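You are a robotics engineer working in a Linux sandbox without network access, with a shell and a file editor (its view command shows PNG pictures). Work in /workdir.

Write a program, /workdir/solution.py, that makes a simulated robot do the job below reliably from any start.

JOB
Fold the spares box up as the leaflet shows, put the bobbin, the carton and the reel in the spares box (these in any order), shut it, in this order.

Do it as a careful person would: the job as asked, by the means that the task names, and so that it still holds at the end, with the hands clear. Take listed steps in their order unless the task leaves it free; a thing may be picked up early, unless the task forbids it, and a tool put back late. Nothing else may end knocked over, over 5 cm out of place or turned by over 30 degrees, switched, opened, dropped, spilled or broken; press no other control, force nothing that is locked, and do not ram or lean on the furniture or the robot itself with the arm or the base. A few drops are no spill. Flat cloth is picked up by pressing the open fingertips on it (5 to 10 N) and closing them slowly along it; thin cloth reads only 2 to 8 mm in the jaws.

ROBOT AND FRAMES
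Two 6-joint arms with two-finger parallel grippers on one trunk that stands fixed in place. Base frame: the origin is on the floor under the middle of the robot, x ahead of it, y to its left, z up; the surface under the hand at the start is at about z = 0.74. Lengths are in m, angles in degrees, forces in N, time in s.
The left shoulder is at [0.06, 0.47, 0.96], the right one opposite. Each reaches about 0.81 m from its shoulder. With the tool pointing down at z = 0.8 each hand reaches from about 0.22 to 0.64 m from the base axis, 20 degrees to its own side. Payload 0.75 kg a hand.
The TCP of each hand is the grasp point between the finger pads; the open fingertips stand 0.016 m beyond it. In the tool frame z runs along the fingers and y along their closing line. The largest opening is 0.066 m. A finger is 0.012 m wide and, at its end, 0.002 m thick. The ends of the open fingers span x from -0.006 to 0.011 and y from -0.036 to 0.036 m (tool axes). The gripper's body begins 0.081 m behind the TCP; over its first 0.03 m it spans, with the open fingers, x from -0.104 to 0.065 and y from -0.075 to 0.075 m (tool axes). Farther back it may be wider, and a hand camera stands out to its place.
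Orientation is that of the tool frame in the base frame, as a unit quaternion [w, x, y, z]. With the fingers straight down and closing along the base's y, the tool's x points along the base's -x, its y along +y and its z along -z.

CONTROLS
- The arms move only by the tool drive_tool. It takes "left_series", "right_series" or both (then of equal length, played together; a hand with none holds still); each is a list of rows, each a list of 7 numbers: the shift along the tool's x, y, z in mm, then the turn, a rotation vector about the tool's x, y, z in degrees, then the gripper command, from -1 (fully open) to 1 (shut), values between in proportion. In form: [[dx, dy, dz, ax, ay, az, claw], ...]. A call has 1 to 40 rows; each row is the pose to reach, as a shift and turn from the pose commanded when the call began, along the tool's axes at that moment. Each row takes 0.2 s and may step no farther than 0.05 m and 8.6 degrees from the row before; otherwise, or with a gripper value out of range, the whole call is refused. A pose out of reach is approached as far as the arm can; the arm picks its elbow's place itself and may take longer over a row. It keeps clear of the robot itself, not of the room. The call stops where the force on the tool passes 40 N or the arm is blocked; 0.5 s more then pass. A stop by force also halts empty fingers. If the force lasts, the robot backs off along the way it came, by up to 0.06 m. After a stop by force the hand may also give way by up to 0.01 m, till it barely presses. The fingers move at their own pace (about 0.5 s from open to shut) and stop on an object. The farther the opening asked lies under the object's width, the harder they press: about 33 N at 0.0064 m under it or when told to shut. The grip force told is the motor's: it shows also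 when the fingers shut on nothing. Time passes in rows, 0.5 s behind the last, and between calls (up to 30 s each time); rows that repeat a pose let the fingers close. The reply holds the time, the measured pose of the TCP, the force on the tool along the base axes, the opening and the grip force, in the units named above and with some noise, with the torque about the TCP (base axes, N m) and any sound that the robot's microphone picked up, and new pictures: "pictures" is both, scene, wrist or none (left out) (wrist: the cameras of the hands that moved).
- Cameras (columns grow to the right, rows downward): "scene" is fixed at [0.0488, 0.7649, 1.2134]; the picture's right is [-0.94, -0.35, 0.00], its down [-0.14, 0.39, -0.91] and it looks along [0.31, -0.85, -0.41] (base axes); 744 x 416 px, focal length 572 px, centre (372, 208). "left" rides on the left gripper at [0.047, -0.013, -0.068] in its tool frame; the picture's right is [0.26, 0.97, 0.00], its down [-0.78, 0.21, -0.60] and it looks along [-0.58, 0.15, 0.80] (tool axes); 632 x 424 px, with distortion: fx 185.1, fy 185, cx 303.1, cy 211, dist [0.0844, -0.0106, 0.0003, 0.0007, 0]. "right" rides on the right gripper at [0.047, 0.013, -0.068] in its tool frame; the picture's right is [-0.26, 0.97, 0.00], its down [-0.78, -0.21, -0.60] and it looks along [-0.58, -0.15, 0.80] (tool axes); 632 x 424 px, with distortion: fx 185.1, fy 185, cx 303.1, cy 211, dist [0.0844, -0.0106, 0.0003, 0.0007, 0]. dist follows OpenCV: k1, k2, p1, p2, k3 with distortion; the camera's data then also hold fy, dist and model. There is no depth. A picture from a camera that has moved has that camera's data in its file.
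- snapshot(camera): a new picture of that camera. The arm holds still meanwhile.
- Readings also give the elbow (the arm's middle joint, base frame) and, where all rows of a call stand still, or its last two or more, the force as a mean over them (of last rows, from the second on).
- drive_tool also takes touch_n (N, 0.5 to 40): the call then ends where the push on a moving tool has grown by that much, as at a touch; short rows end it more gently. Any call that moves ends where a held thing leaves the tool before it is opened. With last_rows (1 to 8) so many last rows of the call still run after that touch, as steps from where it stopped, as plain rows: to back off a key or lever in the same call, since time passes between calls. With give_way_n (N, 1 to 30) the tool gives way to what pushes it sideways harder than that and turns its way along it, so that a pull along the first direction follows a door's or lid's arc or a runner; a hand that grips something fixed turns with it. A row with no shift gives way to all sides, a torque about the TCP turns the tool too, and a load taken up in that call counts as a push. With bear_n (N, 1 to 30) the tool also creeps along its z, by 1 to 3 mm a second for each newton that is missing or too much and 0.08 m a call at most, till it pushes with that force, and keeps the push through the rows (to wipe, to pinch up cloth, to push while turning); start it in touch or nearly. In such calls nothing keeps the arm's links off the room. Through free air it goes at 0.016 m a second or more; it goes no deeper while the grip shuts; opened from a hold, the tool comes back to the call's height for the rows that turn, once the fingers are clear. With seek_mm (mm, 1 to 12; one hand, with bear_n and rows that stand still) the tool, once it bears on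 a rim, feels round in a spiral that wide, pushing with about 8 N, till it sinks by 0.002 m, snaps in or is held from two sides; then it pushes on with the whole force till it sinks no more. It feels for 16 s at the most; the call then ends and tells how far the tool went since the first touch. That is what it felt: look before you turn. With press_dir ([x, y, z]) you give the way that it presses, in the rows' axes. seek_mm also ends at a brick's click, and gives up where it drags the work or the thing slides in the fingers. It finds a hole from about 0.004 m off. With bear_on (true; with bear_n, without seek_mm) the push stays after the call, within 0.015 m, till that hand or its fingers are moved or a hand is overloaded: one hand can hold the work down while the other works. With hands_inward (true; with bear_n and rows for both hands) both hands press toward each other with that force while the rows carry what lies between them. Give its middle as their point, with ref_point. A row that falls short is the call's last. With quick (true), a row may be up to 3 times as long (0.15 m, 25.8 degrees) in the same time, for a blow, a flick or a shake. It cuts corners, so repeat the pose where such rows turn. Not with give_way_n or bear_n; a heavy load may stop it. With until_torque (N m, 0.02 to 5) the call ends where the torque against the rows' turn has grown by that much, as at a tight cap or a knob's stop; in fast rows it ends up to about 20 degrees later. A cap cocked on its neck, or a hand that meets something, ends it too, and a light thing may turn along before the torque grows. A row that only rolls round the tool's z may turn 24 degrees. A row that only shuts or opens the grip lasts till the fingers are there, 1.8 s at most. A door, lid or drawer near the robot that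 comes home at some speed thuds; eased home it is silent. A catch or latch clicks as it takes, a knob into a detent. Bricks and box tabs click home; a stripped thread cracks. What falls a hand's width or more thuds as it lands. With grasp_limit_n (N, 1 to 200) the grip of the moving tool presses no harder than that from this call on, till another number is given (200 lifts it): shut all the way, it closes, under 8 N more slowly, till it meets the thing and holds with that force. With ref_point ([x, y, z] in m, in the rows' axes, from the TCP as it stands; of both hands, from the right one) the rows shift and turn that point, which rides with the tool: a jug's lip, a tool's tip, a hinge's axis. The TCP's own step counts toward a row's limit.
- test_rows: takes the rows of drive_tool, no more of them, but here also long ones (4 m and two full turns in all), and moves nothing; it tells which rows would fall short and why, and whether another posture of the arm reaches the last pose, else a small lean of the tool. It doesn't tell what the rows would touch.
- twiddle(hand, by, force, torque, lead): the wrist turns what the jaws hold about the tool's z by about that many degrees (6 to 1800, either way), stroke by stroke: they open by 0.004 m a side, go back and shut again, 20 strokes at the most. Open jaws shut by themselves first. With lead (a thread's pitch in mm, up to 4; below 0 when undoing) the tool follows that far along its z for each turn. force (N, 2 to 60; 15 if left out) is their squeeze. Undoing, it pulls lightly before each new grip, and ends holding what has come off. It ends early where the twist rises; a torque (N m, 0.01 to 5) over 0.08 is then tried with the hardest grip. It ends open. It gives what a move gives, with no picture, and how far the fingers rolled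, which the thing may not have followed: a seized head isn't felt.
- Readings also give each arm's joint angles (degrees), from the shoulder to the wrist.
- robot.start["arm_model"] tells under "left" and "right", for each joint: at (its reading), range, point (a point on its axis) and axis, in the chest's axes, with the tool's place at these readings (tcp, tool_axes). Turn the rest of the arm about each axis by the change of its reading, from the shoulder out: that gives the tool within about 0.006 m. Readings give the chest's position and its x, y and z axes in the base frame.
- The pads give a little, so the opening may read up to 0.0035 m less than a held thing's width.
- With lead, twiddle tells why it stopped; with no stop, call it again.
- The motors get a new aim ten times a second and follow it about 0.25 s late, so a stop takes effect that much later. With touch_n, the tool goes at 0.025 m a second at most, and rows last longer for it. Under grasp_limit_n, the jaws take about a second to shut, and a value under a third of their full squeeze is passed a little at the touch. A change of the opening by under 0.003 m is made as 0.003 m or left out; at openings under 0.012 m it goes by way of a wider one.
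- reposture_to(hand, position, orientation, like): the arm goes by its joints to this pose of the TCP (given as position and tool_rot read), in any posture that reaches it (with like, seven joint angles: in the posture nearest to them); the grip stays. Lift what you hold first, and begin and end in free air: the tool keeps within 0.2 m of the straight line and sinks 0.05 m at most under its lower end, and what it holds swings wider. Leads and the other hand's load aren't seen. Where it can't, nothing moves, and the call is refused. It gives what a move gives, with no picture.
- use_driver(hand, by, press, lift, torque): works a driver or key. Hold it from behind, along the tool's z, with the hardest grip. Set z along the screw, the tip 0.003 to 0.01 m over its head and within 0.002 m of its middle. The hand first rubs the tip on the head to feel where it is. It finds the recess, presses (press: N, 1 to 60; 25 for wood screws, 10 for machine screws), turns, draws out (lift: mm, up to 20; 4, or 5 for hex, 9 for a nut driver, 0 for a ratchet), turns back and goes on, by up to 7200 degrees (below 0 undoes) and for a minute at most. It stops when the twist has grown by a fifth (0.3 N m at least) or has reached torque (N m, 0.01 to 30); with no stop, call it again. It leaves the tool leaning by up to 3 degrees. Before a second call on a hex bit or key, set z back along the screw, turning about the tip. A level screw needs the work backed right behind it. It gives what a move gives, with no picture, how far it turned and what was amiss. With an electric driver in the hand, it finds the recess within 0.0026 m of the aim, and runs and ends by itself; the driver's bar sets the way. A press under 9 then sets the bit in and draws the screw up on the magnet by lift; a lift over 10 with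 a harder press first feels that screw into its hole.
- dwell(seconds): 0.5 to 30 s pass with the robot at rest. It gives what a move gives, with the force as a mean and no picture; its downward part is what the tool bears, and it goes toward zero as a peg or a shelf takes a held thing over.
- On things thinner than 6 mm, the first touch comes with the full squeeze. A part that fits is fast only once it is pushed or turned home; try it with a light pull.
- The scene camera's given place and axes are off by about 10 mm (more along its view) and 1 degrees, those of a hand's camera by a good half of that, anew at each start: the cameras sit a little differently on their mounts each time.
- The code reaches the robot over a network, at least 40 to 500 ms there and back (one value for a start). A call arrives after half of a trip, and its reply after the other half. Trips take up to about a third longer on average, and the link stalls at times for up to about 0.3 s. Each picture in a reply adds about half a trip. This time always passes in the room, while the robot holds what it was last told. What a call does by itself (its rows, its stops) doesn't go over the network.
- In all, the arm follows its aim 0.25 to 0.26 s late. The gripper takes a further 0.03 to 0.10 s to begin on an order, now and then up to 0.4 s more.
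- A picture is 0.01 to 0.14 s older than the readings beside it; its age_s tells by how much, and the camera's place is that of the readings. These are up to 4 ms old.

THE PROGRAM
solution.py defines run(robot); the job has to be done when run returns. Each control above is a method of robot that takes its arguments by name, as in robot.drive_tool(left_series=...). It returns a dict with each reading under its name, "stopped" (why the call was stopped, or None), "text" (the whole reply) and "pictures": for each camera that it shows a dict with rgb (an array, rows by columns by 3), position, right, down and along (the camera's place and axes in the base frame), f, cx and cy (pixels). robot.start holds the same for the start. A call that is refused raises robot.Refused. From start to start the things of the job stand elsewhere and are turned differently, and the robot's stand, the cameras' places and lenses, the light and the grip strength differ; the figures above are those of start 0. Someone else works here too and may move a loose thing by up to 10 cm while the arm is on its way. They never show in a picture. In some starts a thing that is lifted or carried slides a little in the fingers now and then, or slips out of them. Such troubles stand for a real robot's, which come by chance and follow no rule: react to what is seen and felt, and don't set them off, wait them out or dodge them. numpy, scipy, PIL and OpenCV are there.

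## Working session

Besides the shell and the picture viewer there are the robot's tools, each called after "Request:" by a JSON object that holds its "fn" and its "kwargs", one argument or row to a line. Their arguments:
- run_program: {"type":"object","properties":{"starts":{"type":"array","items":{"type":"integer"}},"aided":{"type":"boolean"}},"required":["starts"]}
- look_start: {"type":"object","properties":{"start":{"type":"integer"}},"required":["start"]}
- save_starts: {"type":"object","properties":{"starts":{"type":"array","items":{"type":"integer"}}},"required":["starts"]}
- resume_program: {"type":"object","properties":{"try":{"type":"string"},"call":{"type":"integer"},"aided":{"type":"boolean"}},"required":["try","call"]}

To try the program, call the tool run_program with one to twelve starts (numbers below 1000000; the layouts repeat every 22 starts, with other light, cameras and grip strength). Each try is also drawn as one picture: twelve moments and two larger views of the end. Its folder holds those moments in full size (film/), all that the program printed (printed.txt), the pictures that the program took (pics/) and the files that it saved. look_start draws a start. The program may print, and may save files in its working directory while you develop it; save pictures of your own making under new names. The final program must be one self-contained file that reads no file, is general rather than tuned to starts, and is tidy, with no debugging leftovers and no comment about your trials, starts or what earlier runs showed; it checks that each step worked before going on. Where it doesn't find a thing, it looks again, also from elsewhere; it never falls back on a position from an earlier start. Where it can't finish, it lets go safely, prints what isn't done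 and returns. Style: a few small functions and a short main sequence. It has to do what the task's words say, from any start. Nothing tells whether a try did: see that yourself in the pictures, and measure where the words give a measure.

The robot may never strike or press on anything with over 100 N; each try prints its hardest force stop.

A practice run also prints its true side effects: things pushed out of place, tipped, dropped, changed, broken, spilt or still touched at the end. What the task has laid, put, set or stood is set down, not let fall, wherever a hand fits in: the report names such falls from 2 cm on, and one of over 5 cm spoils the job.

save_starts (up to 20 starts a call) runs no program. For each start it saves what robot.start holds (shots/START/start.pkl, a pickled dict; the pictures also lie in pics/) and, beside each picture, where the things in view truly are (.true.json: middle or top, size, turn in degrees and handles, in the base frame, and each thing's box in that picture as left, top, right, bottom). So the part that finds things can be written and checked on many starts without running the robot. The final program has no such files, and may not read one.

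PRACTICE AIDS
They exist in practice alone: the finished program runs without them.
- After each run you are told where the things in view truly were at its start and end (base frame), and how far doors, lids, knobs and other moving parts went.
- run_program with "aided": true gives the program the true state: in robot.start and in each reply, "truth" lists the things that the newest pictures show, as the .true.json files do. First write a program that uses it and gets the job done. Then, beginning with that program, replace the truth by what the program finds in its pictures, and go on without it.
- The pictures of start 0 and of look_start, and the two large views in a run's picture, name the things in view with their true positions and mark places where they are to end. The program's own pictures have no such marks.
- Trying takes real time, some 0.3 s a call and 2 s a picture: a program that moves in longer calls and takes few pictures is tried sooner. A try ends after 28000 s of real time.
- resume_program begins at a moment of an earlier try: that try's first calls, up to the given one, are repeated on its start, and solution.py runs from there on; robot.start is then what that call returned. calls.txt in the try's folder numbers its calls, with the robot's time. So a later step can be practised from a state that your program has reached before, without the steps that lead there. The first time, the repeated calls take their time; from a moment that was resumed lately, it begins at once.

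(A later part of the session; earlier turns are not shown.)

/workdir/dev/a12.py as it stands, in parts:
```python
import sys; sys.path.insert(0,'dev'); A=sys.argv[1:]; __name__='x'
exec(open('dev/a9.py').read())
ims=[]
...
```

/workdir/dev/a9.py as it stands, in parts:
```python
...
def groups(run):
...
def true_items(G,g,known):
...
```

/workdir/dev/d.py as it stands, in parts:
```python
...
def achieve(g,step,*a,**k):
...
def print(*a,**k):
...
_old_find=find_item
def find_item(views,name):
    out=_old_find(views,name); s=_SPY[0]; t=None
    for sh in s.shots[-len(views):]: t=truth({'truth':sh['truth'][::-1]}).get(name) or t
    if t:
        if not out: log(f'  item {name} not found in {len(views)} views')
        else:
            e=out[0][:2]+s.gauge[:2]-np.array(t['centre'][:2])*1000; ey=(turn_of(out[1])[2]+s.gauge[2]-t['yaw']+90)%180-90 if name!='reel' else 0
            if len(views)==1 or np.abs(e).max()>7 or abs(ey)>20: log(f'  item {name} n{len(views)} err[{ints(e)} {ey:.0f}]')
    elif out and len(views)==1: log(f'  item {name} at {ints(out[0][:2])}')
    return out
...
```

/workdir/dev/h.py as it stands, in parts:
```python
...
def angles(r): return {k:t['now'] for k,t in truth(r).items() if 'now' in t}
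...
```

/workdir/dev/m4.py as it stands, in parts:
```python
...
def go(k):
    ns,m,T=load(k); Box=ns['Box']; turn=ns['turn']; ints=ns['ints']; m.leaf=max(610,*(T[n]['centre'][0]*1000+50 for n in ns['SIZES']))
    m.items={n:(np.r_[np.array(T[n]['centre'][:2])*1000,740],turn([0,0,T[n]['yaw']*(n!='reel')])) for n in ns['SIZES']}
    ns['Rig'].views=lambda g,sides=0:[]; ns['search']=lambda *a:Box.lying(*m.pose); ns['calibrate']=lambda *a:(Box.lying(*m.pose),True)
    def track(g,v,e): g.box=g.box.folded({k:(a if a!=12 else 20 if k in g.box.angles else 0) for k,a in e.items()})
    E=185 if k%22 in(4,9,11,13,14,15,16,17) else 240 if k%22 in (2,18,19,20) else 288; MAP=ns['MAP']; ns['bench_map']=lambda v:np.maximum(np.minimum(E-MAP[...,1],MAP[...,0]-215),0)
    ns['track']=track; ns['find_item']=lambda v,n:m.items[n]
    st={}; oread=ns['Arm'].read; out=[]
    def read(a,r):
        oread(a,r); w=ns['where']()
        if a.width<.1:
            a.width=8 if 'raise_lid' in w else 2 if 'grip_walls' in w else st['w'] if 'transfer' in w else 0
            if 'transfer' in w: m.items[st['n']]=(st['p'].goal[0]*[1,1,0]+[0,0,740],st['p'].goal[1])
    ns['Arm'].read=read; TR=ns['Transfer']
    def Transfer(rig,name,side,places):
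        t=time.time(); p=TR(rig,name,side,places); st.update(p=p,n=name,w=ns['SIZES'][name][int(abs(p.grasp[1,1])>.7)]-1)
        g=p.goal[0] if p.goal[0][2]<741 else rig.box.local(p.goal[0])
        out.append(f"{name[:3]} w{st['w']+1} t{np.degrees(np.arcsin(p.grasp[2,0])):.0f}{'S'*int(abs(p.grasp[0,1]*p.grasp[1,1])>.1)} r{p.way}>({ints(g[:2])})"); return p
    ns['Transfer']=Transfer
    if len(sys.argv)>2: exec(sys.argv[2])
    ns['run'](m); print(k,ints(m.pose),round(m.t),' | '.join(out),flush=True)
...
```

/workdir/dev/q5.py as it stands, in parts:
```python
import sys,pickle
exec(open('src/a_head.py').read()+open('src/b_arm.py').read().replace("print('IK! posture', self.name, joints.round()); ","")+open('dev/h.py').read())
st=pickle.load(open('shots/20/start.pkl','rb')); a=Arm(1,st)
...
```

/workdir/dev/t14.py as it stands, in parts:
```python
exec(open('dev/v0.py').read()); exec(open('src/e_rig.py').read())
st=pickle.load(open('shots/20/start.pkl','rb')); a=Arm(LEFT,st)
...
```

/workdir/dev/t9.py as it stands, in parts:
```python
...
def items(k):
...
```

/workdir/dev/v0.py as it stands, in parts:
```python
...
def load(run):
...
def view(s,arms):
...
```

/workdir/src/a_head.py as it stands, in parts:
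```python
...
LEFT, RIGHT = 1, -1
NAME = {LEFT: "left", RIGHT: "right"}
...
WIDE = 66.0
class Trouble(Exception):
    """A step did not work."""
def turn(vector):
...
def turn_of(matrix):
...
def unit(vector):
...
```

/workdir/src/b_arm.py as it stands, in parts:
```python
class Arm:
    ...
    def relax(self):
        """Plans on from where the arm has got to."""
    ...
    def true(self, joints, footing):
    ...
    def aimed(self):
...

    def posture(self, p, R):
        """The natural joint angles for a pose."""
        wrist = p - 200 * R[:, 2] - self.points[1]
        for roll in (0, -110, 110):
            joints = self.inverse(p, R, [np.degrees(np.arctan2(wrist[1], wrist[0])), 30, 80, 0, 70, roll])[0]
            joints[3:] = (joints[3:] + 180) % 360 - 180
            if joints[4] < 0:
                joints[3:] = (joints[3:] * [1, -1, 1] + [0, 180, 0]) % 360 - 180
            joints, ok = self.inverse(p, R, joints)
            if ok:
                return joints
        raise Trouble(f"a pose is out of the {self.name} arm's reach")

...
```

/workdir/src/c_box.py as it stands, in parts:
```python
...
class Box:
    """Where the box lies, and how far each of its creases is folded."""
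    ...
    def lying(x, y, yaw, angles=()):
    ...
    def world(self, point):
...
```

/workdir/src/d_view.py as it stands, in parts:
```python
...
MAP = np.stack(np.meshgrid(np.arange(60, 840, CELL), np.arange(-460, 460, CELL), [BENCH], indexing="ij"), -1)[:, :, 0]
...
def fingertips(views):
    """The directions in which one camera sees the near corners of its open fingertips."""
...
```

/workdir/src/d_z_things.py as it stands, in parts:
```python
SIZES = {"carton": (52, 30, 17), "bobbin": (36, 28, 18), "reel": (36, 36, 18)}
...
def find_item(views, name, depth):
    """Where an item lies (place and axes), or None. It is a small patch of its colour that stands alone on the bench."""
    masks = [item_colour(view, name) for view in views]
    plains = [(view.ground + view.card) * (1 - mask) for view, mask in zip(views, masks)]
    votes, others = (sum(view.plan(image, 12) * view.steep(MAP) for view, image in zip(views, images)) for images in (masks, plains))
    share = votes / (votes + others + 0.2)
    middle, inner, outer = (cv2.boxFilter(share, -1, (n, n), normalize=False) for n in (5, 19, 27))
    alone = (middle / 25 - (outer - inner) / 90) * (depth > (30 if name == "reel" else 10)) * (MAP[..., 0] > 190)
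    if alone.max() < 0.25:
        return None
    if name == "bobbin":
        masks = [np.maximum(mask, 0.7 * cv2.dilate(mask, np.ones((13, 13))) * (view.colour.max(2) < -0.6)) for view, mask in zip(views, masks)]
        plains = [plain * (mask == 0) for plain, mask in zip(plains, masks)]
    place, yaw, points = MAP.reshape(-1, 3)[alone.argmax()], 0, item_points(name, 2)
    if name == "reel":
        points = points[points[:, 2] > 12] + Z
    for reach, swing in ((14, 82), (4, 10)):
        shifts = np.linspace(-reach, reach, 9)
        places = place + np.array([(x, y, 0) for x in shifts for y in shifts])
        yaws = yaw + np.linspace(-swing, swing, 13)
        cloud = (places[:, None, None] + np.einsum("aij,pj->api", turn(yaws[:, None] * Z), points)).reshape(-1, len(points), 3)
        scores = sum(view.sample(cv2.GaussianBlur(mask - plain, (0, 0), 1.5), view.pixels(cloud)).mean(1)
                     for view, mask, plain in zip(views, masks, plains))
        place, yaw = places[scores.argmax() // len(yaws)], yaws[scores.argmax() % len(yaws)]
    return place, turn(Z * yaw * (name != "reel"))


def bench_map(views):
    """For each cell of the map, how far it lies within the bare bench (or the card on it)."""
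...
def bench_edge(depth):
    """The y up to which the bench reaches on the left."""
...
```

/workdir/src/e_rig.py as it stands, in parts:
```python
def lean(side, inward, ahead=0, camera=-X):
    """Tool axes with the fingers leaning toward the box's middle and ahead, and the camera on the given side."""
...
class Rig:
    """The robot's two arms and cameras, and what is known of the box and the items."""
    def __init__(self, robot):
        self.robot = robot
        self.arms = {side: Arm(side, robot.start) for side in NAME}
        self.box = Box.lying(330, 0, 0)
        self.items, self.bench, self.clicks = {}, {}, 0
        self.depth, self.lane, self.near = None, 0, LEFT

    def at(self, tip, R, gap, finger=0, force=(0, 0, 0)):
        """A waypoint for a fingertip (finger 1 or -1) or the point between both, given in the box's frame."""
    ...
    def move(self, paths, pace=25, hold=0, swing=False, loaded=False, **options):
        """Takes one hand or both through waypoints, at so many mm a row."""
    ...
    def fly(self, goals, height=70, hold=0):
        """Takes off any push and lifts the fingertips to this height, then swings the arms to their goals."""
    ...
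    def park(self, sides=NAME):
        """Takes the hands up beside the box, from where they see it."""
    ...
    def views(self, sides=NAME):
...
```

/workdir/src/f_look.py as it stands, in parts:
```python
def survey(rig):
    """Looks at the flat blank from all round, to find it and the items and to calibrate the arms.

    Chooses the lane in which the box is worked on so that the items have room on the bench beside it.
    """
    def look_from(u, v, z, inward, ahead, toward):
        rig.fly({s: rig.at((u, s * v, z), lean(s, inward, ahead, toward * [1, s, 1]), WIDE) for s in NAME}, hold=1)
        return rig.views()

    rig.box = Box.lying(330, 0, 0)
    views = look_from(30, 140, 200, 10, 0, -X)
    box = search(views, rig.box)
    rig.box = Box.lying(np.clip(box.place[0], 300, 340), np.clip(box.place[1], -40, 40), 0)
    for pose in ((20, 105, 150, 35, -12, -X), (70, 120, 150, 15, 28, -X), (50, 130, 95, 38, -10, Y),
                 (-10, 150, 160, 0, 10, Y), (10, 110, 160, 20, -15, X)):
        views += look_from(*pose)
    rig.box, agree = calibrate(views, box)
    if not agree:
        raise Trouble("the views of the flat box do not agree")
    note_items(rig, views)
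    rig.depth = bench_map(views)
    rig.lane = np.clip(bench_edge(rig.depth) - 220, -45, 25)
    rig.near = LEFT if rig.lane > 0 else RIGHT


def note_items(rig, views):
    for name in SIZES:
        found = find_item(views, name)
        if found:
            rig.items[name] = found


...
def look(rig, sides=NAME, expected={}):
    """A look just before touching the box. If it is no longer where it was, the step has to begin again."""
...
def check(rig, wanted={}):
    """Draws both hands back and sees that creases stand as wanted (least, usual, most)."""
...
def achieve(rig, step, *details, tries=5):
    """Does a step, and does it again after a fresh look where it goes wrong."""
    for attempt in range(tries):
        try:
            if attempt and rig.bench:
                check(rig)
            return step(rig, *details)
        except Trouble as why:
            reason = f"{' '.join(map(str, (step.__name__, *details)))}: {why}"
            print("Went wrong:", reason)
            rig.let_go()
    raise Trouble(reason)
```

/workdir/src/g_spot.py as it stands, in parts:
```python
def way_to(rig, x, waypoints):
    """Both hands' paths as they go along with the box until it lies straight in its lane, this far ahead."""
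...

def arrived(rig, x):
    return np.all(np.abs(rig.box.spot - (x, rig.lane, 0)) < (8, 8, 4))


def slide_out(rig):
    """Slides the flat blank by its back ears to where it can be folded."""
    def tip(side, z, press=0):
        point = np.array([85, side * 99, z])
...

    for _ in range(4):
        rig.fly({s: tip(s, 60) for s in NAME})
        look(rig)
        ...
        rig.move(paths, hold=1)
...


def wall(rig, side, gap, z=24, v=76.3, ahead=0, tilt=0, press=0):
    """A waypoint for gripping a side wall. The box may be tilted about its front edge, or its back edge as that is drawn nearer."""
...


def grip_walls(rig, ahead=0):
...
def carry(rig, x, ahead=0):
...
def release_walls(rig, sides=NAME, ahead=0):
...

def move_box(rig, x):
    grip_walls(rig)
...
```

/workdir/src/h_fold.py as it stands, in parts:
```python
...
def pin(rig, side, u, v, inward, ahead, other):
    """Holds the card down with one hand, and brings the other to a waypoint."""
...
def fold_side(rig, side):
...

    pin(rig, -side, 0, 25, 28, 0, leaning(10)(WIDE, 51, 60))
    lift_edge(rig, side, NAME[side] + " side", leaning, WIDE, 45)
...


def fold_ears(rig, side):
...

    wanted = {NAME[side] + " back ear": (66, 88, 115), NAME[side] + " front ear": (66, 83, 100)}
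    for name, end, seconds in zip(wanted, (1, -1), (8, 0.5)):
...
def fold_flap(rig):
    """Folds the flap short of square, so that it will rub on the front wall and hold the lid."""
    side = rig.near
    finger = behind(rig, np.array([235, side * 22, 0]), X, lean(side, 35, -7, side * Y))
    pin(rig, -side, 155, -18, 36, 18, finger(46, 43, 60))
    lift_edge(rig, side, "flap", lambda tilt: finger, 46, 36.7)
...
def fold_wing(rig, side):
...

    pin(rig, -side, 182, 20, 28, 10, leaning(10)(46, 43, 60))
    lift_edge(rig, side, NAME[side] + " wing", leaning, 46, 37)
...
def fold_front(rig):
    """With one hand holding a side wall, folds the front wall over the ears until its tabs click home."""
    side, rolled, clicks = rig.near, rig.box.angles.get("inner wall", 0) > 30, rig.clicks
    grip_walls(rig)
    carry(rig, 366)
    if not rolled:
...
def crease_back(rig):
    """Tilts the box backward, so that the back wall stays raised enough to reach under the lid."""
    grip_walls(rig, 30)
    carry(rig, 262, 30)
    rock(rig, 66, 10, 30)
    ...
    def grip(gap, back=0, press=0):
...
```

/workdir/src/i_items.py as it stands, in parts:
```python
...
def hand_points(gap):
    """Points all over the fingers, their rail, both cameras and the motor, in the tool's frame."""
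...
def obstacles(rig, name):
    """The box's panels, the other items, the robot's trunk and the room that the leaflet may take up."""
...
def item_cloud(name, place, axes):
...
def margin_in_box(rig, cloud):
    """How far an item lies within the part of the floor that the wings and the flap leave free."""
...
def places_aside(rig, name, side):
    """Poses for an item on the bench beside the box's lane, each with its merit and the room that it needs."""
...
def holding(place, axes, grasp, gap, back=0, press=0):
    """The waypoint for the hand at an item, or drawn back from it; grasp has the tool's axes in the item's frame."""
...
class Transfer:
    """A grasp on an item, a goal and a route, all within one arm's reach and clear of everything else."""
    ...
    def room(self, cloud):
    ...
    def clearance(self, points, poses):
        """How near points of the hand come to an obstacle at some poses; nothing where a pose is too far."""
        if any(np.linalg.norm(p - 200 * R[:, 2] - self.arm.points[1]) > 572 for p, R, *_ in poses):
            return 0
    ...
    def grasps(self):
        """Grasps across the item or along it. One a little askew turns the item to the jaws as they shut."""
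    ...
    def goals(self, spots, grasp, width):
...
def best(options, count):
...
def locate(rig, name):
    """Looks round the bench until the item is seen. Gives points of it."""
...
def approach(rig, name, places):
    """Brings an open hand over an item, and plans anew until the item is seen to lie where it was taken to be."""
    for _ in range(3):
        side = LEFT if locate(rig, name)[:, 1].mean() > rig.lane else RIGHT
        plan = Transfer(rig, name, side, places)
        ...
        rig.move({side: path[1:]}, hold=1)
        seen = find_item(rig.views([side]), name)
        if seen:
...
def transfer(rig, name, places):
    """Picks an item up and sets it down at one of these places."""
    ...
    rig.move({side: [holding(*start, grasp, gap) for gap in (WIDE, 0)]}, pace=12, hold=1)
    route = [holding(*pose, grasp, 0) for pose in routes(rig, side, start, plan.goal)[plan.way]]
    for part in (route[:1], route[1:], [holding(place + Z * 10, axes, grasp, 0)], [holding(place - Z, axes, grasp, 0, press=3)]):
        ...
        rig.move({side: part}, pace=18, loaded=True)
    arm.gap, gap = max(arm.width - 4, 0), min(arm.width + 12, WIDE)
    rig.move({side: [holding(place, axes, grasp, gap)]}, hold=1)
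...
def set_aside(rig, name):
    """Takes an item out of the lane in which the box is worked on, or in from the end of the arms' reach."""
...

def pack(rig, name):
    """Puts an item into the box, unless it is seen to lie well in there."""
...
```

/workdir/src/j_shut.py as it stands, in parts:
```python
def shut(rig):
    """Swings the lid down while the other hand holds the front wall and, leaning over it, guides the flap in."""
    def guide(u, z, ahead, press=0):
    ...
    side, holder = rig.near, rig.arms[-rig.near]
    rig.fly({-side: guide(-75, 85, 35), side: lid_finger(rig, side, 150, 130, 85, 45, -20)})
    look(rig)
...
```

View /workdir/v/s.png

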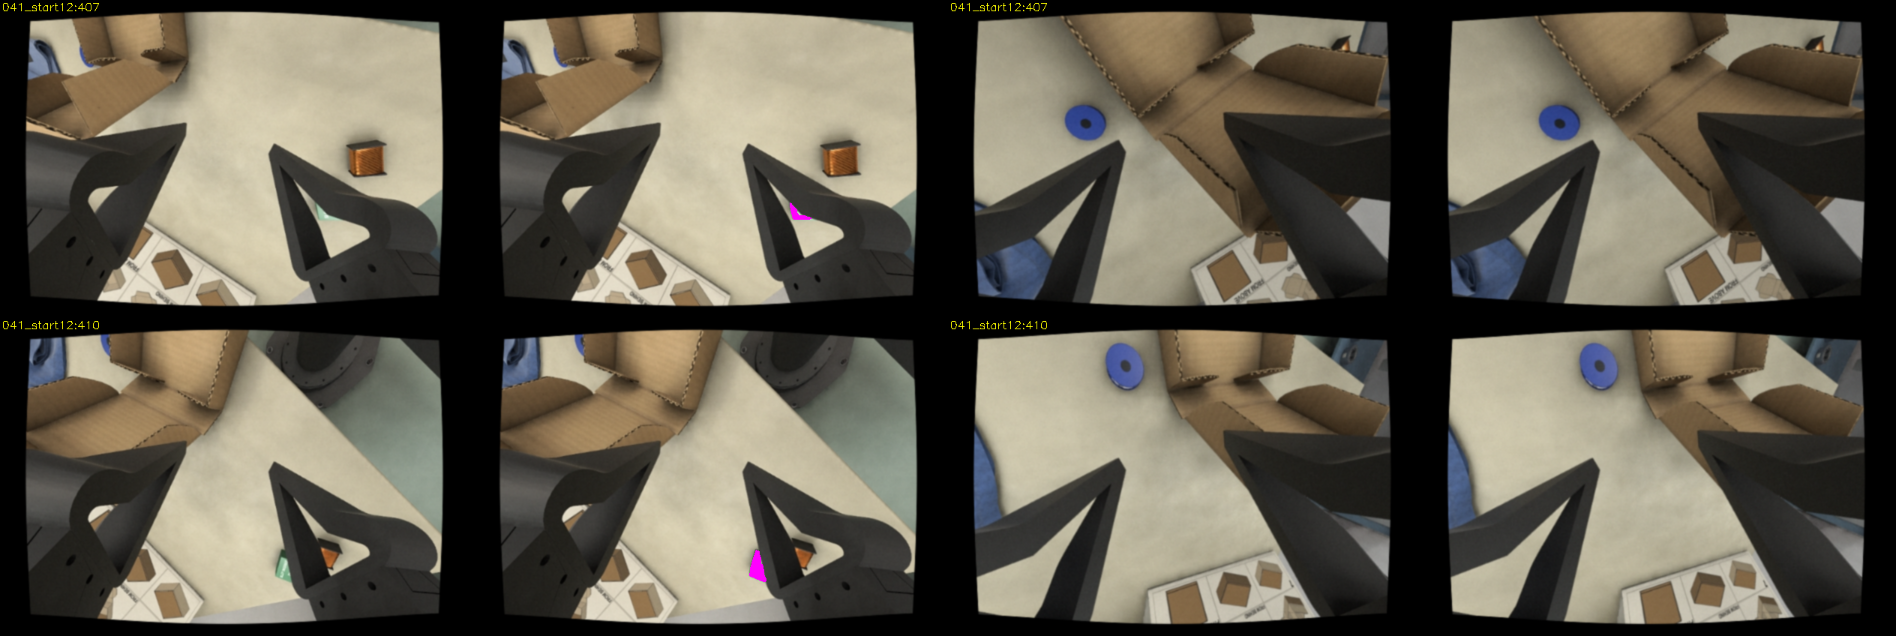

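```bash
cd /workdir && cat > dev/a13.py <<'E'
import sys; sys.path.insert(0,'dev'); A=sys.argv[1:]; __name__='x'
exec(open('dev/a9.py').read())
src=open('src/d_z_things.py').read().replace("    if alone.max() < 0.25:","    AL[:]=[alone.max()]\n    if alone.max() < 0.25:"); AL=[]; exec(src)
R=[]
for run in A:
    Gs,arms,g=groups(run); known={}; depth=None
    for G in Gs:
        true_items(G,g,known); vs=[view(s,arms) for s in G]
        if depth is None: depth=bench_map(vs)
        for name,(p,yaw) in known.items():
            if len(G)==1:
                tcp=vs[0].arm.true(vs[0].joints+vs[0].arm.offsets,vs[0].arm.footing); 
                if np.linalg.norm(tcp[0]+tcp[1][:,2]*67-p)>25: continue
            f=find_item(vs,name,depth)
            R.append((run,G[0]['n'],len(G),name,AL[0],np.linalg.norm((f[0]-p)[:2]) if f else np.nan,p[2]>741))
pickle.dump(R,open('v/al_%s.pkl'%A[0],'wb'))
E
(python3 dev/a13.py 047_start1 044_start21 041_start0 047_start3 047_start9 047_start11 &  python3 dev/a13.py 047_start13 047_start16 041_start5 041_start12 040_start7 040_start20; wait); python3 - <<'E'
import pickle,numpy as np
R=pickle.load(open('/workdir/v/al_047_start1.pkl','rb'))+pickle.load(open('/workdir/v/al_047_start13.pkl','rb'))
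for name in('carton','bobbin','reel'):
  for n in(1,2,12):
    for inb in (0,1):
      a=np.array([r[4] for r in R if r[3]==name and r[2]==n and r[6]==inb])
      if len(a): print(name,n,inb,len(a),np.percentile(a,[0,5,10,25,50]).round(2))
print([(r[3],round(r[4],2),round(r[5])) for r in R if r[5]>9])
E
```

```text
carton 1 0 12 [0.83 0.83 0.83 0.83 0.83]
carton 2 0 166 [0.   0.56 0.72 0.83 0.83]
carton 2 1 34 [0.   0.   0.27 0.91 0.91]
carton 12 0 12 [0.91 0.92 0.93 0.96 0.96]
bobbin 1 0 38 [0.77 0.83 0.83 0.83 0.83]
bobbin 2 0 187 [0.   0.04 0.28 0.56 0.81]
bobbin 2 1 13 [0.04 0.07 0.09 0.11 0.91]
bobbin 12 0 12 [0.74 0.8  0.85 0.87 0.94]
reel 1 0 5 [0.77 0.78 0.79 0.83 0.83]
reel 2 0 191 [0.   0.   0.21 0.71 0.83]
reel 2 1 9 [0.  0.  0.  0.  0.9]
reel 12 0 12 [0.83 0.88 0.92 0.95 0.96]
[('bobbin', np.float32(0.47), 10), ('bobbin', np.float32(0.25), 10), ('bobbin', np.float32(0.28), 10), ('bobbin', np.float32(0.28), 10), ('bobbin', np.float32(0.43), 9), ('bobbin', np.float32(0.46), 10), ('bobbin', np.float32(0.47), 11), ('carton', np.float32(0.7), 10), ('carton', np.float32(0.7), 14), ('carton', np.float32(0.7), 14), ('carton', np.float32(0.73), 14), ('bobbin', np.float32(0.75), 10), ('bobbin', np.float32(0.88), 9), ('bobbin', np.float32(0.87), 10), ('bobbin', np.float32(0.89), 9), ('carton', np.float32(0.27), 17), ('carton', np.float32(0.44), 42), ('bobbin', np.float32(0.71), 19)]
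```

```bash
cd /workdir && sed -i 's/alone.max() < 0.25/alone.max() < 0.5/' src/d_z_things.py && grep -a -E "^==|PRINT" runs/047_start11/log.txt | cut -c1-150; for k in 1 3 9 13 16; do grep -a -E "^==" runs/047_start$k/log.txt | sed -E 's/== (\S+) ?(\S*) ?\(resume at [0-9]+\) spot/\1/' | tr '\n' '|'; echo; done; python3 - <<'E'
import json,glob
for k in range(22):
    T={t['name']:t for f in glob.glob(f'/workdir/shots/{k}/pics/*.true.json') for t in json.load(open(f))['things']}
    b=T['spares box']; print(k,round(b['centre'][0]*1000),round(b['centre'][1]*1000),round(b['yaw']+90),end=' | ')
E
```

```text
== survey  (resume at 0) spot 330 0 0
== set_aside carton (resume at 18) spot 374 -86 -16
== set_aside bobbin (resume at 32) spot 373 -86 -16
== slide_out  (resume at 52) spot 373 -86 -16
PRINT Went wrong: slide_out: a path is out of the left arm's reach
PRINT Went wrong: slide_out: a path is out of the left arm's reach
PRINT Went wrong: slide_out: a path is out of the left arm's reach
PRINT Went wrong: slide_out: a path is out of the left arm's reach
PRINT Went wrong: slide_out: a path is out of the left arm's reach
PRINT Not done: folding the box, putting the items in, shutting the box (slide_out: a path is out of the left arm's reach)
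survey 330 0 0|set_aside 330 -16 -19|set_aside 330 -16 -19|slide_out 330 -16 -19|fold_side 317 26 -1|fold_side 318 27 -1|fold_ears 318 27 -2|fold_ears 319 28 -2|move_box 322 24 -1|fold_flap 264 25 0|fold_wing 265 28 0|fold_wing 268 29 0|fold_front 267 29 0|crease_back 372 25 0|raise_lid 362 26 0|pack 361 30 2|pack 361 30 2|pack 361 30 2|shut 361 30 2|
survey 330 0 0|set_aside 349 47 -17|set_aside 349 47 -17|slide_out 348 47 -17|fold_side 316 19 2|fold_side 315 17 2|fold_ears 316 15 2|fold_ears 319 17 1|move_box 321 15 2|fold_flap 266 25 1|fold_wing 264 26 1|fold_wing 265 27 1|fold_front 265 27 1|crease_back 372 25 0|raise_lid 362 24 0|pack 361 29 2|pack 361 28 2|
survey 330 0 0|set_aside 323 -62 -15|set_aside 323 -62 -15|slide_out 323 -61 -15|fold_side 315 -31 -1|fold_side 316 -31 -1|fold_ears 316 -30 -1|fold_ears 317 -29 -1|move_box 318 -32 -1|fold_flap 266 -32 0|fold_wing 264 -32 -1|fold_wing 266 -31 -1|fold_front 266 -32 -1|crease_back 370 -35 0|raise_lid 363 -32 0|pack 362 -37 -3|pack 361 -37 -3|
survey 330 0 0|set_aside 353 -87 -6|set_aside 352 -87 -6|slide_out 352 -87 -6|fold_side 316 -40 1|fold_side 317 -39 1|fold_ears 318 -40 1|fold_ears 320 -38 1|move_box 322 -41 2|fold_flap 268 -37 0|fold_wing 269 -37 0|fold_wing 271 -35 0|fold_front 273 -37 0|crease_back 375 -38 0|raise_lid 365 -36 0|pack 362 -40 -2|pack 361 -40 -2|pack 362 -40 -2|shut 361 -40 -2|
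survey 330 0 0|set_aside 343 -63 3|slide_out 343 -62 3|fold_side 316 -34 0|fold_side 316 -34 1|fold_ears 317 -34 1|fold_ears 318 -33 1|move_box 322 -37 2|fold_flap 269 -34 0|fold_wing 268 -35 -1|fold_wing 269 -34 -1|fold_front 270 -35 -1|set_aside 372 -35 0|crease_back 372 -34 0|raise_lid 365 -32 0|pack 364 -37 -2|pack 365 -38 -2|pack 365 -38 -2|shut 365 -38 -2|
0 295 66 -30 | 1 328 -18 -19 | 2 360 13 1 | 3 345 43 -18 | 4 265 -68 -4 | 5 301 76 -20 | 6 280 -4 11 | 7 332 46 -31 | 8 314 -32 12 | 9 320 -61 -15 | 10 263 95 24 | 11 362 -86 -16 | 12 367 123 6 | 13 355 -84 -6 | 14 351 -92 17 | 15 371 -88 25 | 16 339 -63 4 | 17 317 -60 -5 | 18 280 2 7 | 19 382 25 21 | 20 359 26 -11 | 21 381 55 -12 | 
```

```bash
cd /workdir && cat dev/mock.py
```

```text
"""offline robot: follows rows exactly; reports clearances"""
import sys, pickle, numpy as np
from scipy.spatial import cKDTree
from scipy.spatial.transform import Rotation
def slab(x0,x1,y0,y1,z0,z1,d=7):
    g=np.stack(np.meshgrid(*[np.linspace(a,b,max(2,int(abs(b-a)/d)+1)) for a,b in((x0,x1),(y0,y1),(z0,z1))]),-1).reshape(-1,3)
    return g[(np.isclose(g,g.min(0))|np.isclose(g,g.max(0))).any(1)]
def gripper(side,gap):
    P=[]
    for d in range(0,86,5):
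        w0,w1=-6-.4*min(d,63),6+.31*min(d,63)
        if d>70: w0,w1=-22,22
        for s in(1,-1): P.append(slab(w0,w1,s*gap/2,s*(gap/2+2+.36*min(d,75)),16-d,16-d))
    n=sum(map(len,P))
    P+=[slab(-25,25,-62,62,-69,-100),slab(-25,25,-62-gap/5,62+gap/5,-81,-104),slab(-30,38,-62,62,-98,-101),slab(40,66,-13*side-10,-13*side+10,-71,-99),slab(-27,27,-27,27,-100,-215),slab(-110,-60,-21,21,-97,-150),slab(-70,-25,-12,12,-125,-140)]
    return np.vstack(P),n
class Refused(Exception): pass
class Mock:
    Refused=Refused
    def __init__(s,ns,start,pose,leaf=610,quiet=False):
        s.ns=ns; s.start=pickle.load(open(f'/workdir/shots/{start}/start.pkl','rb')); s.r=dict(s.start); s.t=0; s.leaf=leaf; s.pose=pose
        s.arms={h:ns['Arm'](h,s.start) for h in (1,-1)}; s.q={h:a.joints.copy() for h,a in s.arms.items()}; s.cmd={h:a.told for h,a in s.arms.items()}; s.gap={1:66,-1:66}; s.rep=''; s.off={1:np.zeros(6),-1:np.zeros(6)}
    def cloud(s,h,q):
        a=s.arms[h]; p,R,_=a.forward(q); P,n=gripper(h,s.gap[h]); P=P@R.T+p
        Rm,t=np.eye(3),np.zeros(3); pts=[]
        for point,step in zip(a.points,s.ns['turn'](a.axes*(q-a.zero)[:,None])): pts.append(Rm@point+t); Rm,t=Rm@step,Rm@(point-step@point)+t
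        fore=np.linspace(pts[2],pts[4],30); ring=slab(-20,20,-20,20,-20,20,20)
        return np.vstack([P,(fore[:,None]+ring).reshape(-1,3)]),n
    def drive_tool(s,left_series=None,right_series=None,**kw):
        turn=s.ns['turn']; ser={h:v for h,v in((1,left_series),(-1,right_series)) if v}; n=len(next(iter(ser.values()))); assert n<=40,n
        c0=dict(s.cmd); m=dict(hh=999,trunk=999,bench=999,leaf=999,dq=0,reach=0,q5=99,roll=0); bad=''
        for i in range(n):
            for h,v in ser.items():
                r=np.array(v[i]); pr=np.array(v[i-1]) if i else np.zeros(7); p0,R0=c0[h]
                da=s.ns['turn_of'](turn(pr[3:6]).T@turn(r[3:6]))
                if np.linalg.norm(r[:3]-pr[:3])>50 or np.linalg.norm(da)>8.6: bad+=f' STEP{i}'
                assert -1<=r[6]<=1,r
                s.cmd[h]=p0+R0@r[:3],R0@turn(r[3:6]); a=s.arms[h]; q,ok=a.inverse(*s.cmd[h],s.q[h]); s.gap[h]=(1-r[6])*33
                if not ok: bad+=f' IK{h}:{i}'
                m['dq']=max(m['dq'],np.abs(q-s.q[h]).max()); s.q[h]=q; m['q5']=min(m['q5'],abs(q[4])); m['roll']=max(m['roll'],abs(q[5]))
                p,R=s.cmd[h]; m['reach']=max(m['reach'],np.linalg.norm(p-200*R[:,2]-a.points[1]))
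            C={h:s.cloud(h,s.q[h]+s.off[h]) for h in(1,-1)}
            m['hh']=min(m['hh'],cKDTree(C[1][0]).query(C[-1][0],distance_upper_bound=80)[0].min())
            for h in ser:
                P,k=C[h]; m['trunk']=min(m['trunk'],np.maximum(P[:,0]-168,P[:,2]-840).min()); m['bench']=min(m['bench'],P[k:,2].min()-740)
                L=P[np.abs(P[:,1]-s.pose[1])<220]
                if len(L): m['leaf']=min(m['leaf'],((s.leaf-L[:,0])*.9+(L[:,2]-740)*.42).min())
        s.t+=n*.2+.7; lim=dict(hh=11,trunk=5,bench=22,leaf=11,q5=9)
        s.rep=bad+''.join(f' {k}={v:.0f}' for k,v in m.items() if (k in lim and v<lim[k]) or (k=='dq' and v>16) or (k=='reach' and v>578) or (k=='roll' and v>160))
        return s.reply()
    def reply(s):
        r=dict(s.r); r['stopped']=None; r['text']=''; r['time_s']=round(s.t,1); r['pictures']={}
        for h,a in s.arms.items():
            p,R,_=a.forward(s.q[h]); x,y,z,w=Rotation.from_matrix(R).as_quat(); n=a.name
            r[n+'_position']=p/1000; r[n+'_tool_rot']=[w,x,y,z]; r[n+'_joint angles']=np.insert(s.q[h],2,0); r[n+'_gripper_width']=s.gap[h]/1000
        return r
    def dwell(s,seconds): s.t+=seconds; s.rep=''; return s.reply()
    def snapshot(s,camera): s.rep=''; return s.reply()
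if __name__=='__main__':
    for pose in eval(sys.argv[1]):
        ns={'__name__':'sol'}; exec(open('/workdir/solution.py').read(),ns); ns['MOCK']=True; ns['Arm'].STIFFNESS=1e15; ns['Arm'].LAG=0; ns['Arm'].SAG=0; ns['DQ']={1:np.zeros(6),-1:np.zeros(6)}
        m=Mock(ns,20,pose); print('==',pose); ns['run'](m); print('time',round(m.t))
```

```bash
cd /workdir && grep -a -B7 -A3 -E "PRINT Went" runs/047_start1/log.txt | cut -c1-210; echo; echo ======; grep -a -B6 -A2 -E "held thing" runs/047_start3/log.txt runs/044_start*/log.txt | cut -c1-230 | head -70
```

```text
  item bobbin n1 err[-3 0 -0]
37 t63 settle<transfer l:e[0 0 0]F[2 -1 3]w65.7  
38 t66 transfer<set_aside l:e[-1 0 -1]F[2 -2 10]w27.2  
39 t67 transfer<set_aside l:e[-1 0 -3]F[-2 1 -4]w27.2 bobbin=(328,172,779,24,0) 
40 t70 transfer<set_aside l:e[-1 -1 -1]F[-9 2 0]w27.2 bobbin=(520,216,780,-1,1) 
41 t71 transfer<set_aside l:e[3 0 3]F[1 0 6]w27.4 bobbin=(523,216,749,-1,0) 
42 t72 transfer<set_aside l:e[3 1 14]F[-1 0 3]w0.0 bobbin=(524,207,749,-1,0) stopped in row 1 (left hand): the held thing left the tool; the commanded pose is now the measured one
PRINT Went wrong: set_aside bobbin: stopped in row 1 (left hand): the held thing left the tool; the commanded pose is now the measured one
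43 t74 let_go l:e[0 1 -1]F[-2 1 -4]w0.0  
44 t75 fly<park l:e[1 1 -1]F[0 0 -4]w0.0  
45 t76 fly<park l:e[0 0 1]F[8 -2 -1]w65.9 r:e[-2 1 0]F[-2 -5 2]w65.9  
--
  item bobbin n1 err[-4 -1 -2]
308 t575 approach<transfer l:e[0 1 -5]F[-2 0 -4]w65.0  
  plan bobbin 522 209 tilt0 gy-180 way1 -> 333 55 2 5s
309 t581 fly<approach l:e[0 0 -4]F[11 -6 -1]w65.0 r:e[-3 -1 5]F[2 1 -2]w65.9  
310 t582 approach<transfer l:e[-2 0 0]F[2 0 3]w65.0  
  item bobbin n1 err[-2 -6 -88]
312 t584 approach<transfer l:e[-2 0 -3]F[-1 1 -4]w65.0  
PRINT Went wrong: pack bobbin: the bobbin is seen at a new place each time
313 t590 fly<park l:e[-1 -1 1]F[7 -4 -1]w65.0 r:e[-1 1 4]F[-5 -4 0]w65.9  
  item bobbin n2 err[-126 97 82]
  see [355] d[0 0 0] err[-0.7  0.5 -0.2] 

======
runs/047_start3/log.txt-260 t461 work_front<lock_front l:e[4 1 1]F[-3 5 4]w32.7 box[7 1 0] IW=58 
runs/047_start3/log.txt-261 t462 work_front<lock_front l:e[0 0 2]F[-9 11 6]w23.8 box[6 1 1] IW=61 
runs/047_start3/log.txt-262 t464 work_front<lock_front l:e[2 0 2]F[-6 7 8]w21.6 box[6 1 1] IW=72 WT=90 
runs/047_start3/log.txt-263 t465 work_front<lock_front l:e[1 0 2]F[1 -1 8]w16.1 box[6 1 1] IW=93 WT=76 
runs/047_start3/log.txt-264 t467 work_front<lock_front l:e[0 0 2]F[2 -2 3]w11.8 box[6 1 1] IW=105 WT=71 
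runs/047_start3/log.txt-265 t468 work_front<lock_front l:e[0 0 2]F[-2 3 0]w13.9 box[6 1 1]  
runs/047_start3/log.txt:266 t471 work_front<lock_front l:e[0 0 1]F[0 2 0]w10.0 box[7 1 0] WT=74 stopped in row 4 (left hand): the held thing left the tool; the commanded pose is now the measured one
runs/047_start3/log.txt-267 t472 work_front<lock_front l:e[-2 -1 2]F[-2 3 0]w13.9 box[7 1 0]  
runs/047_start3/log.txt-268 t474 work_front<lock_front l:e[1 -2 2]F[3 -4 0]w8.5 box[7 1 0]  
--
runs/047_start3/log.txt-372 t744 fly<approach l:e[0 -1 -5]F[9 -7 -1]w65.0 r:e[-4 -1 3]F[4 2 -2]w65.5  
runs/047_start3/log.txt-373 t745 approach<transfer l:e[-2 -1 -1]F[1 -1 2]w65.0  
runs/047_start3/log.txt-  item bobbin n1 err[-7 0 1]
runs/047_start3/log.txt-375 t747 settle<transfer l:e[-2 -1 -2]F[0 0 3]w65.0  
runs/047_start3/log.txt-376 t750 transfer<pack l:e[-1 -1 -1]F[0 1 4]w27.0  
runs/047_start3/log.txt-377 t751 transfer<pack l:e[-3 2 -6]F[1 0 -3]w28.3 bobbin=(494,218,765,1,2) 
runs/047_start3/log.txt:378 t752 transfer<pack l:e[163 164 -31]F[2 0 0]w0.0 bobbin=(494,224,749,-14,0) stopped in row 1 (left hand): the held thing left the tool; the commanded pose is now the measured one
runs/047_start3/log.txt:PRINT Went wrong: pack bobbin: stopped in row 1 (left hand): the held thing left the tool; the commanded pose is now the measured one
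runs/047_start3/log.txt-379 t754 let_go l:e[-1 -1 -4]F[-1 0 -4]w0.0  
runs/047_start3/log.txt-380 t760 fly<park l:e[0 0 0]F[7 -4 -3]w66.0 r:e[1 3 -3]F[-3 -3 1]w65.5  
runs/047_start3/log.txt:PRINT Not done: putting the items in, shutting the box (pack bobbin: stopped in row 1 (left hand): the held thing left the tool; the commanded pose is now the measured one)
```

```bash
cd /workdir && python3 - <<'E'
def sub(p,a,b,n=1):
    s=open(p).read(); assert s.count(a)>=1,(p,a); open(p,'w').write(s.replace(a,b) if n==0 else s.replace(a,b,n))
sub('src/f_look.py','''    note_items(rig, views)
    rig.depth = bench_map(views)
''','''    rig.depth = bench_map(views)
    note_items(rig, views)
''')
sub('src/f_look.py','find_item(views, name)','find_item(views, name, rig.depth)')
sub('src/f_look.py','tries=5','tries=8')
sub('src/f_look.py','if attempt and rig.bench:','if attempt and step is not survey:')
sub('src/i_items.py','find_item(rig.views([side]), name)','find_item(rig.views([side]), name, rig.depth)')
sub('src/i_items.py','''    for _ in range(3):
        side = LEFT''','''    for _ in range(4):
        side = LEFT''')
sub('src/b_arm.py','''    def posture(self, p, R):''','''    def stretch(self, p, R, *_):
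        """How far the wrist is from the shoulder at a waypoint."""
        return np.linalg.norm(p - 200 * R[:, 2] - self.points[1])

    def posture(self, p, R):''')
sub('src/i_items.py','if any(np.linalg.norm(p - 200 * R[:, 2] - self.arm.points[1]) > 572 for p, R, *_ in poses):','if any(self.arm.stretch(*pose) > 572 for pose in poses):')
s=open('src/g_spot.py').read()
old=s[s.index('def arrived'):s.index('def wall(')]
sub('src/g_spot.py',old,'''def arrived(rig, x, within=8):
    return np.all(np.abs(rig.box.spot - (x, rig.lane, 0)) < (within, within, within / 2))


def slide_out(rig, x):
    """Slides the blank along under both hands' fingertips."""
    def tip(side, u, z, press=0):
        v, least = (99, 5) if rig.box.angles.get(NAME[side] + " side", 0) < 11 else (25, 28)
        far = np.linalg.norm((rig.box.world((u, side * v, 0)) - rig.arms[side].points[1])[:2])
        return rig.at((u, side * v, z), lean(side, np.clip((far - 490) / 4, least, 38)), 0, force=Z * -press)

    for _ in range(4):
        u = {s: next((u for u in (85, 45, 0) if rig.arms[s].stretch(*tip(s, u, 3)) < 560), -45) for s in NAME}
        rig.fly({s: tip(s, u[s], 60) for s in NAME})
        look(rig)
        rig.move({s: [tip(s, u[s], 8), tip(s, u[s], 3), tip(s, u[s], 3, 10)] for s in NAME}, hold=1)
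        paths = way_to(rig, x, lambda s: tip(s, u[s], 3, 10))
        for side, path in paths.items():
            drag = 7 * unit(path[-1][0] - rig.arms[side].aimed()[0])
            paths[side] = [(p, R, gap, force + drag) for p, R, gap, force in path]
        rig.move(paths, hold=1)
        for arm in rig.arms.values():
            arm.relax()
        check(rig)
        if arrived(rig, x):
            return
    raise Trouble("the blank does not follow the fingers")


''')
s=open('src/g_spot.py').read()
old=s[s.index('def move_box'):]
sub('src/g_spot.py',old,'''def bring(rig, x):
    """Brings the box to lie straight in its lane, this far ahead, unless it does so already."""
    if arrived(rig, x, 16):
        return
    if min(rig.box.angles.get(name + " side", 0) for name in NAME.values()) < 60:
        return slide_out(rig, x)
    ahead = 30 * (rig.box.angles.get("back wall", 0) > 15 or rig.box.place[0] > 380)
    grip_walls(rig, ahead)
    carry(rig, x, ahead)
    release_walls(rig, ahead=ahead)
    check(rig)
    if not arrived(rig, x, 12):
        raise Trouble("the box did not come along")
''')
# folds
sub('src/h_fold.py','''    pin(rig, -side, 0, 25, 28, 0,''','''    make_room(rig, 315)
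    pin(rig, -side, 0, 25, 28, 0,''')
sub('src/h_fold.py','''    wanted = {NAME[side] + " back ear"''','''    make_room(rig, 315)
    wanted = {NAME[side] + " back ear"''')
sub('src/h_fold.py','''    pin(rig, -side, 155, -18,''','''    make_room(rig, 265)
    pin(rig, -side, 155, -18,''')
sub('src/h_fold.py','''    pin(rig, -side, 182, 20,''','''    make_room(rig, 265)
    pin(rig, -side, 182, 20,''')
sub('src/h_fold.py','''rig.clicks
    grip_walls(rig)''','''rig.clicks
    make_room(rig)
    grip_walls(rig)''')
sub('src/h_fold.py','''    grip_walls(rig, 30)
''','''    make_room(rig)
    grip_walls(rig, 30)
''')
sub('src/h_fold.py','''    side = rig.near
    rig.fly({-side: grip(36, 50)''','''    side = rig.near
    make_room(rig, 360)
    rig.fly({-side: grip(36, 50)''')
sub('src/j_shut.py','''    rig.fly({-side: guide(-75, 85, 35)''','''    bring(rig, 360)
    rig.fly({-side: guide(-75, 85, 35)''')
s=open('src/i_items.py').read()
old=s[s.index('def pack('):]
sub('src/i_items.py',old,'''def make_room(rig, x=None):
    """Clears the lane, and brings the box to where the next fold is made."""
    for name in SIZES:
        set_aside(rig, name)
    if x:
        bring(rig, x)


def pack(rig, name):
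    """Sets an item down in the box, unless it lies well in there. One that has merely fallen in is taken up again."""
    def inside():
        return margin_in_box(rig, locate(rig, name)) > -2

    if not inside():
        set_aside(rig, name)
    if not inside() or name in rig.unsettled:
        rig.unsettled.discard(name)
        bring(rig, 360)
        transfer(rig, name, places_in_box)
    if not inside():
        raise Trouble(f"the {name} does not lie well in the box")
''')
sub('src/i_items.py','''    route = [holding(*pose, grasp, 0) for pose in routes''','''    rig.unsettled.add(name)
    route = [holding(*pose, grasp, 0) for pose in routes''')
sub('src/i_items.py','''    arm.gap, gap = max(arm.width - 4, 0)''','''    rig.unsettled.discard(name)
    arm.gap, gap = max(arm.width - 4, 0)''')
sub('src/e_rig.py','self.items, self.bench, self.clicks = {}, {}, 0','self.items, self.unsettled, self.bench, self.clicks = {}, set(), {}, 0')
open('src/k_main.py','w').write('''STAGES = {
    "folding the box": [(survey,), (fold_side, LEFT), (fold_side, RIGHT), (fold_ears, LEFT), (fold_ears, RIGHT), (fold_flap,),
                        (fold_wing, LEFT), (fold_wing, RIGHT), (fold_front,), (crease_back,), (raise_lid,)],
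    "putting the items in": [(pack, name) for name in SIZES],
    "seeing that all items are still in": [(pack, name) for name in SIZES],
    "shutting the box": [(shut,)],
}


def run(robot):
    rig, to_do = Rig(robot), list(STAGES)
    try:
        for stage, steps in STAGES.items():
            for step in steps:
                achieve(rig, *step)
            to_do.remove(stage)
        print("The box is folded, filled and shut.")
    except Trouble as why:
        with contextlib.suppress(Trouble):
            rig.park()
        print(f"Not done: {', '.join(to_do)} ({why})")
''')
sub('dev/d.py','''def find_item(views,name):
    out=_old_find(views,name)''','''def find_item(views,name,depth):
    out=_old_find(views,name,depth)''')
sub('dev/m4.py',"lambda v,n:m.items[n]","lambda v,n,d:m.items[n]")
E
./b dev/d.py && (python3 dev/m4.py "range(0,11)" > v/o1.txt 2>&1 & python3 dev/m4.py "range(11,22)" > v/o2.txt 2>&1; wait); cat v/o1.txt v/o2.txt | cut -c1-250
```

```text
254 shut [1]  leaf=11
The box is folded, filled and shut.
0 295 66 -30 616 car w30 t-12 r1>(27 26) | bob w28 t0 r1>(-27 26) | ree w36 t0S r1>(0 -35)
277 shut [1]  leaf=11
The box is folded, filled and shut.
1 328 -18 -19 652 car w30 t-12 r0>(424 220) | bob w28 t0 r0>(520 220) | car w30 t-24 r1>(27 26) | bob w28 t0 r1>(-27 26) | ree w36 t0S r1>(0 -35)
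77 fly<pin [1, -1]  hh=11
254 shut [1]  leaf=11
The box is folded, filled and shut.
2 360 13 1 619 car w30 t24 r1>(27 26) | bob w28 t0 r1>(-27 26) | ree w36 t0S r1>(0 -35)
The box is folded, filled and shut.
3 345 43 -18 659 car w52 t-12 r0>(400 240) | bob w36 t0 r0>(496 220) | car w30 t24 r1>(27 26) | bob w28 t0 r1>(-27 26) | ree w36 t0S r1>(0 -35)
277 shut [-1]  leaf=11
The box is folded, filled and shut.
4 265 -68 -4 650 car w30 t0 r0>(400 144) | bob w28 t-12 r0>(496 144) | car w30 t-24 r1>(27 26) | bob w36 t0 r1>(-27 26) | ree w36 t0S r1>(0 -35)
254 shut [1]  leaf=11
The box is folded, filled and shut.
5 301 76 -20 621 car w30 t12 r1>(27 26) | bob w28 t0 r1>(-27 26) | ree w36 t0S r1>(0 -35)
254 shut [1]  leaf=11
The box is folded, filled and shut.
6 280 -4 11 612 car w30 t-24 r1>(27 26) | bob w28 t0 r1>(-27 26) | ree w36 t0S r1>(0 -35)
The box is folded, filled and shut.
7 332 46 -31 636 car w30 t36 r0>(496 220) | car w30 t-24 r1>(27 26) | bob w28 t0 r1>(-27 26) | ree w36 t0S r1>(0 -35)
277 shut [1]  leaf=11
The box is folded, filled and shut.
8 314 -32 12 651 car w30 t0 r0>(400 220) | bob w28 t0 r0>(496 220) | car w30 t-24 r1>(27 26) | bob w28 t0 r1>(-27 26) | ree w36 t0S r1>(0 -35)
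277 shut [-1]  leaf=11
The box is folded, filled and shut.
9 320 -61 -15 651 car w30 t-36 r0>(496 144) | bob w28 t0 r0>(400 144) | car w30 t-24 r1>(27 26) | bob w28 t0 r1>(-27 26) | ree w36 t0S r1>(0 -35)
265 shut [1]  leaf=11
The box is folded, filled and shut.
10 263 95 24 632 ree w36 t0S r0>(400 -190) | car w30 t-24 r1>(27 26) | bob w28 t0 r1>(-27 26) | ree w36 t0S r1>(0 -35)
The box is folded, filled and shut.
11 362 -86 -16 650 car w30 t0 r0>(400 144) | bob w28 t-36 r0>(496 144) | car w30 t-24 r1>(27 26) | bob w28 t0 r1>(-27 26) | ree w36 t0S r1>(0 -35)
265 shut [1]  leaf=11
The box is folded, filled and shut.
12 367 123 6 638 ree w36 t0S r0>(400 -190) | car w30 t12 r1>(27 26) | bob w28 t0 r1>(-27 26) | ree w36 t0S r1>(0 -35)
277 shut [-1]  leaf=11
The box is folded, filled and shut.
13 355 -84 -6 651 car w30 t-12 r0>(328 144) | bob w28 t0 r0>(424 144) | car w30 t-24 r1>(27 26) | bob w28 t0 r1>(-27 26) | ree w36 t0S r1>(0 -35)
The box is folded, filled and shut.
14 351 -92 17 651 car w30 t0 r0>(400 144) | bob w28 t-24S r0>(496 144) | car w30 t-24 r1>(27 26) | bob w28 t0 r1>(-27 26) | ree w36 t0S r1>(0 -35)
The box is folded, filled and shut.
15 371 -88 25 658 car w30 t-36 r0>(328 144) | bob w36 t-24 r1>(424 144) | car w30 t-24 r1>(27 26) | bob w28 t0 r1>(-27 26) | ree w36 t0S r1>(0 -35)
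277 shut [-1]  leaf=11
The box is folded, filled and shut.
16 339 -63 4 653 car w30 t0 r0>(400 144) | bob w28 t36 r0>(496 144) | car w30 t-24 r1>(27 26) | bob w36 t0 r1>(-27 26) | ree w36 t0S r1>(0 -35)
265 shut [-1]  leaf=11
The box is folded, filled and shut.
17 317 -60 -5 629 car w30 t-24 r0>(496 144) | car w30 t-24 r1>(27 26) | bob w28 t0 r1>(-27 26) | ree w36 t0S r1>(0 -35)
88 fly<pin [1, -1]  hh=11
265 shut [1]  leaf=11
The box is folded, filled and shut.
18 280 2 7 636 ree w36 t0 r0>(400 -199) | car w30 t12 r1>(27 26) | bob w28 t-12 r1>(-27 26) | ree w36 t0S r1>(0 -35)
88 fly<pin [1, -1]  hh=11
265 shut [1]  reach=578
The box is folded, filled and shut.
19 382 25 21 641 bob w36 t-12 r0>(304 196) | car w30 t24 r1>(27 26) | bob w28 t0 r1>(-27 26) | ree w36 t0S r1>(0 -35)
Went wrong: fold_side 1: there is no clear way for the carton
Went wrong: fold_side 1: there is no clear way for the carton
Went wrong: fold_side 1: there is no clear way for the carton
Went wrong: fold_side 1: there is no clear way for the carton
Went wrong: fold_side 1: there is no clear way for the carton
Went wrong: fold_side 1: there is no clear way for the carton
Went wrong: fold_side 1: there is no clear way for the carton
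Went wrong: fold_side 1: there is no clear way for the carton
Not done: folding the box, putting the items in, seeing that all items are still in, shutting the box (fold_side 1: there is no clear way for the carton)
20 359 26 -11 30 
The box is folded, filled and shut.
21 381 55 -12 633 bob w28 t-12 r0>(400 240) | car w30 t-24 r1>(27 26) | bob w28 t0 r1>(-27 26) | ree w36 t0S r1>(0 -35)
```

```bash
cd /workdir && cat > dev/m6.py <<'E'
import sys,time; sys.path.insert(0,'/workdir/dev')
from m2 import *
k=int(sys.argv[1]); ns,m,T=load(k); globals().update({a:b for a,b in ns.items() if not a.startswith('__') and a not in('load',)})
rig=Rig(m); rig.box=Box.lying(*m.pose); E=185 if k%22 in(4,9,11,13,14,15,16,17) else 240 if k%22 in (2,18,19,20) else 288
rig.depth=np.maximum(np.minimum(E-MAP[...,1],MAP[...,0]-215),0); rig.lane=np.clip(bench_edge(rig.depth)-220,-45,25); rig.near=LEFT
rig.items={n:(np.r_[np.array(T[n]['centre'][:2])*1000,740],turn([0,0,T[n]['yaw']*(n!='reel')])) for n in SIZES}
print(rig.lane,{n:(p[0].round(),turn_of(p[1])[2].round()) for n,p in rig.items.items()})
p=Transfer.__new__(Transfer); name='carton'; p.rig,p.name,p.side,p.arm=rig,name,1,rig.arms[1]; p.blocks,p.start=obstacles(rig,name),rig.items[name]
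p.hands={w:hand_points(min(w+12,WIDE)) for w in (*SIZES[name][:2],WIDE)}
P=list(places_aside(rig,name,1)); print(len(P)); S=[(merit,pose) for merit,need,pose in P if p.room(item_cloud(name,*pose))>need]; print(len(S),sorted({tuple(s[1][0][:2].round()) for s in S}))
G=list(p.grasps()); print(len(G))
for merit,grasp,width in best(G,16): print(round(merit,1),width,grasp[2,0].round(2),len(list(p.goals(best(S,100),grasp,width))))
E
python3 dev/m6.py 20
```

```text
16.0 {'carton': (array([530., 168., 740.]), np.float64(8.0)), 'bobbin': (array([453., 191., 740.]), np.float64(-82.0)), 'reel': (array([ 463., -172.,  740.]), np.float64(0.0))}
154
0 []
48
12.8 30 -0.21 0
12.6 30 0.0 0
12.0 30 0.21 0
11.9 30 -0.41 0
11.4 30 0.41 0
11.1 30 0.0 0
11.0 30 0.59 0
10.9 30 -0.59 0
6.9 52 0.0 0
6.5 30 0.0 0
6.3 30 -0.21 0
6.1 52 0.0 0
6.1 52 -0.21 0
6.0 30 0.0 0
5.7 30 -0.21 0
5.5 30 0.0 0
```

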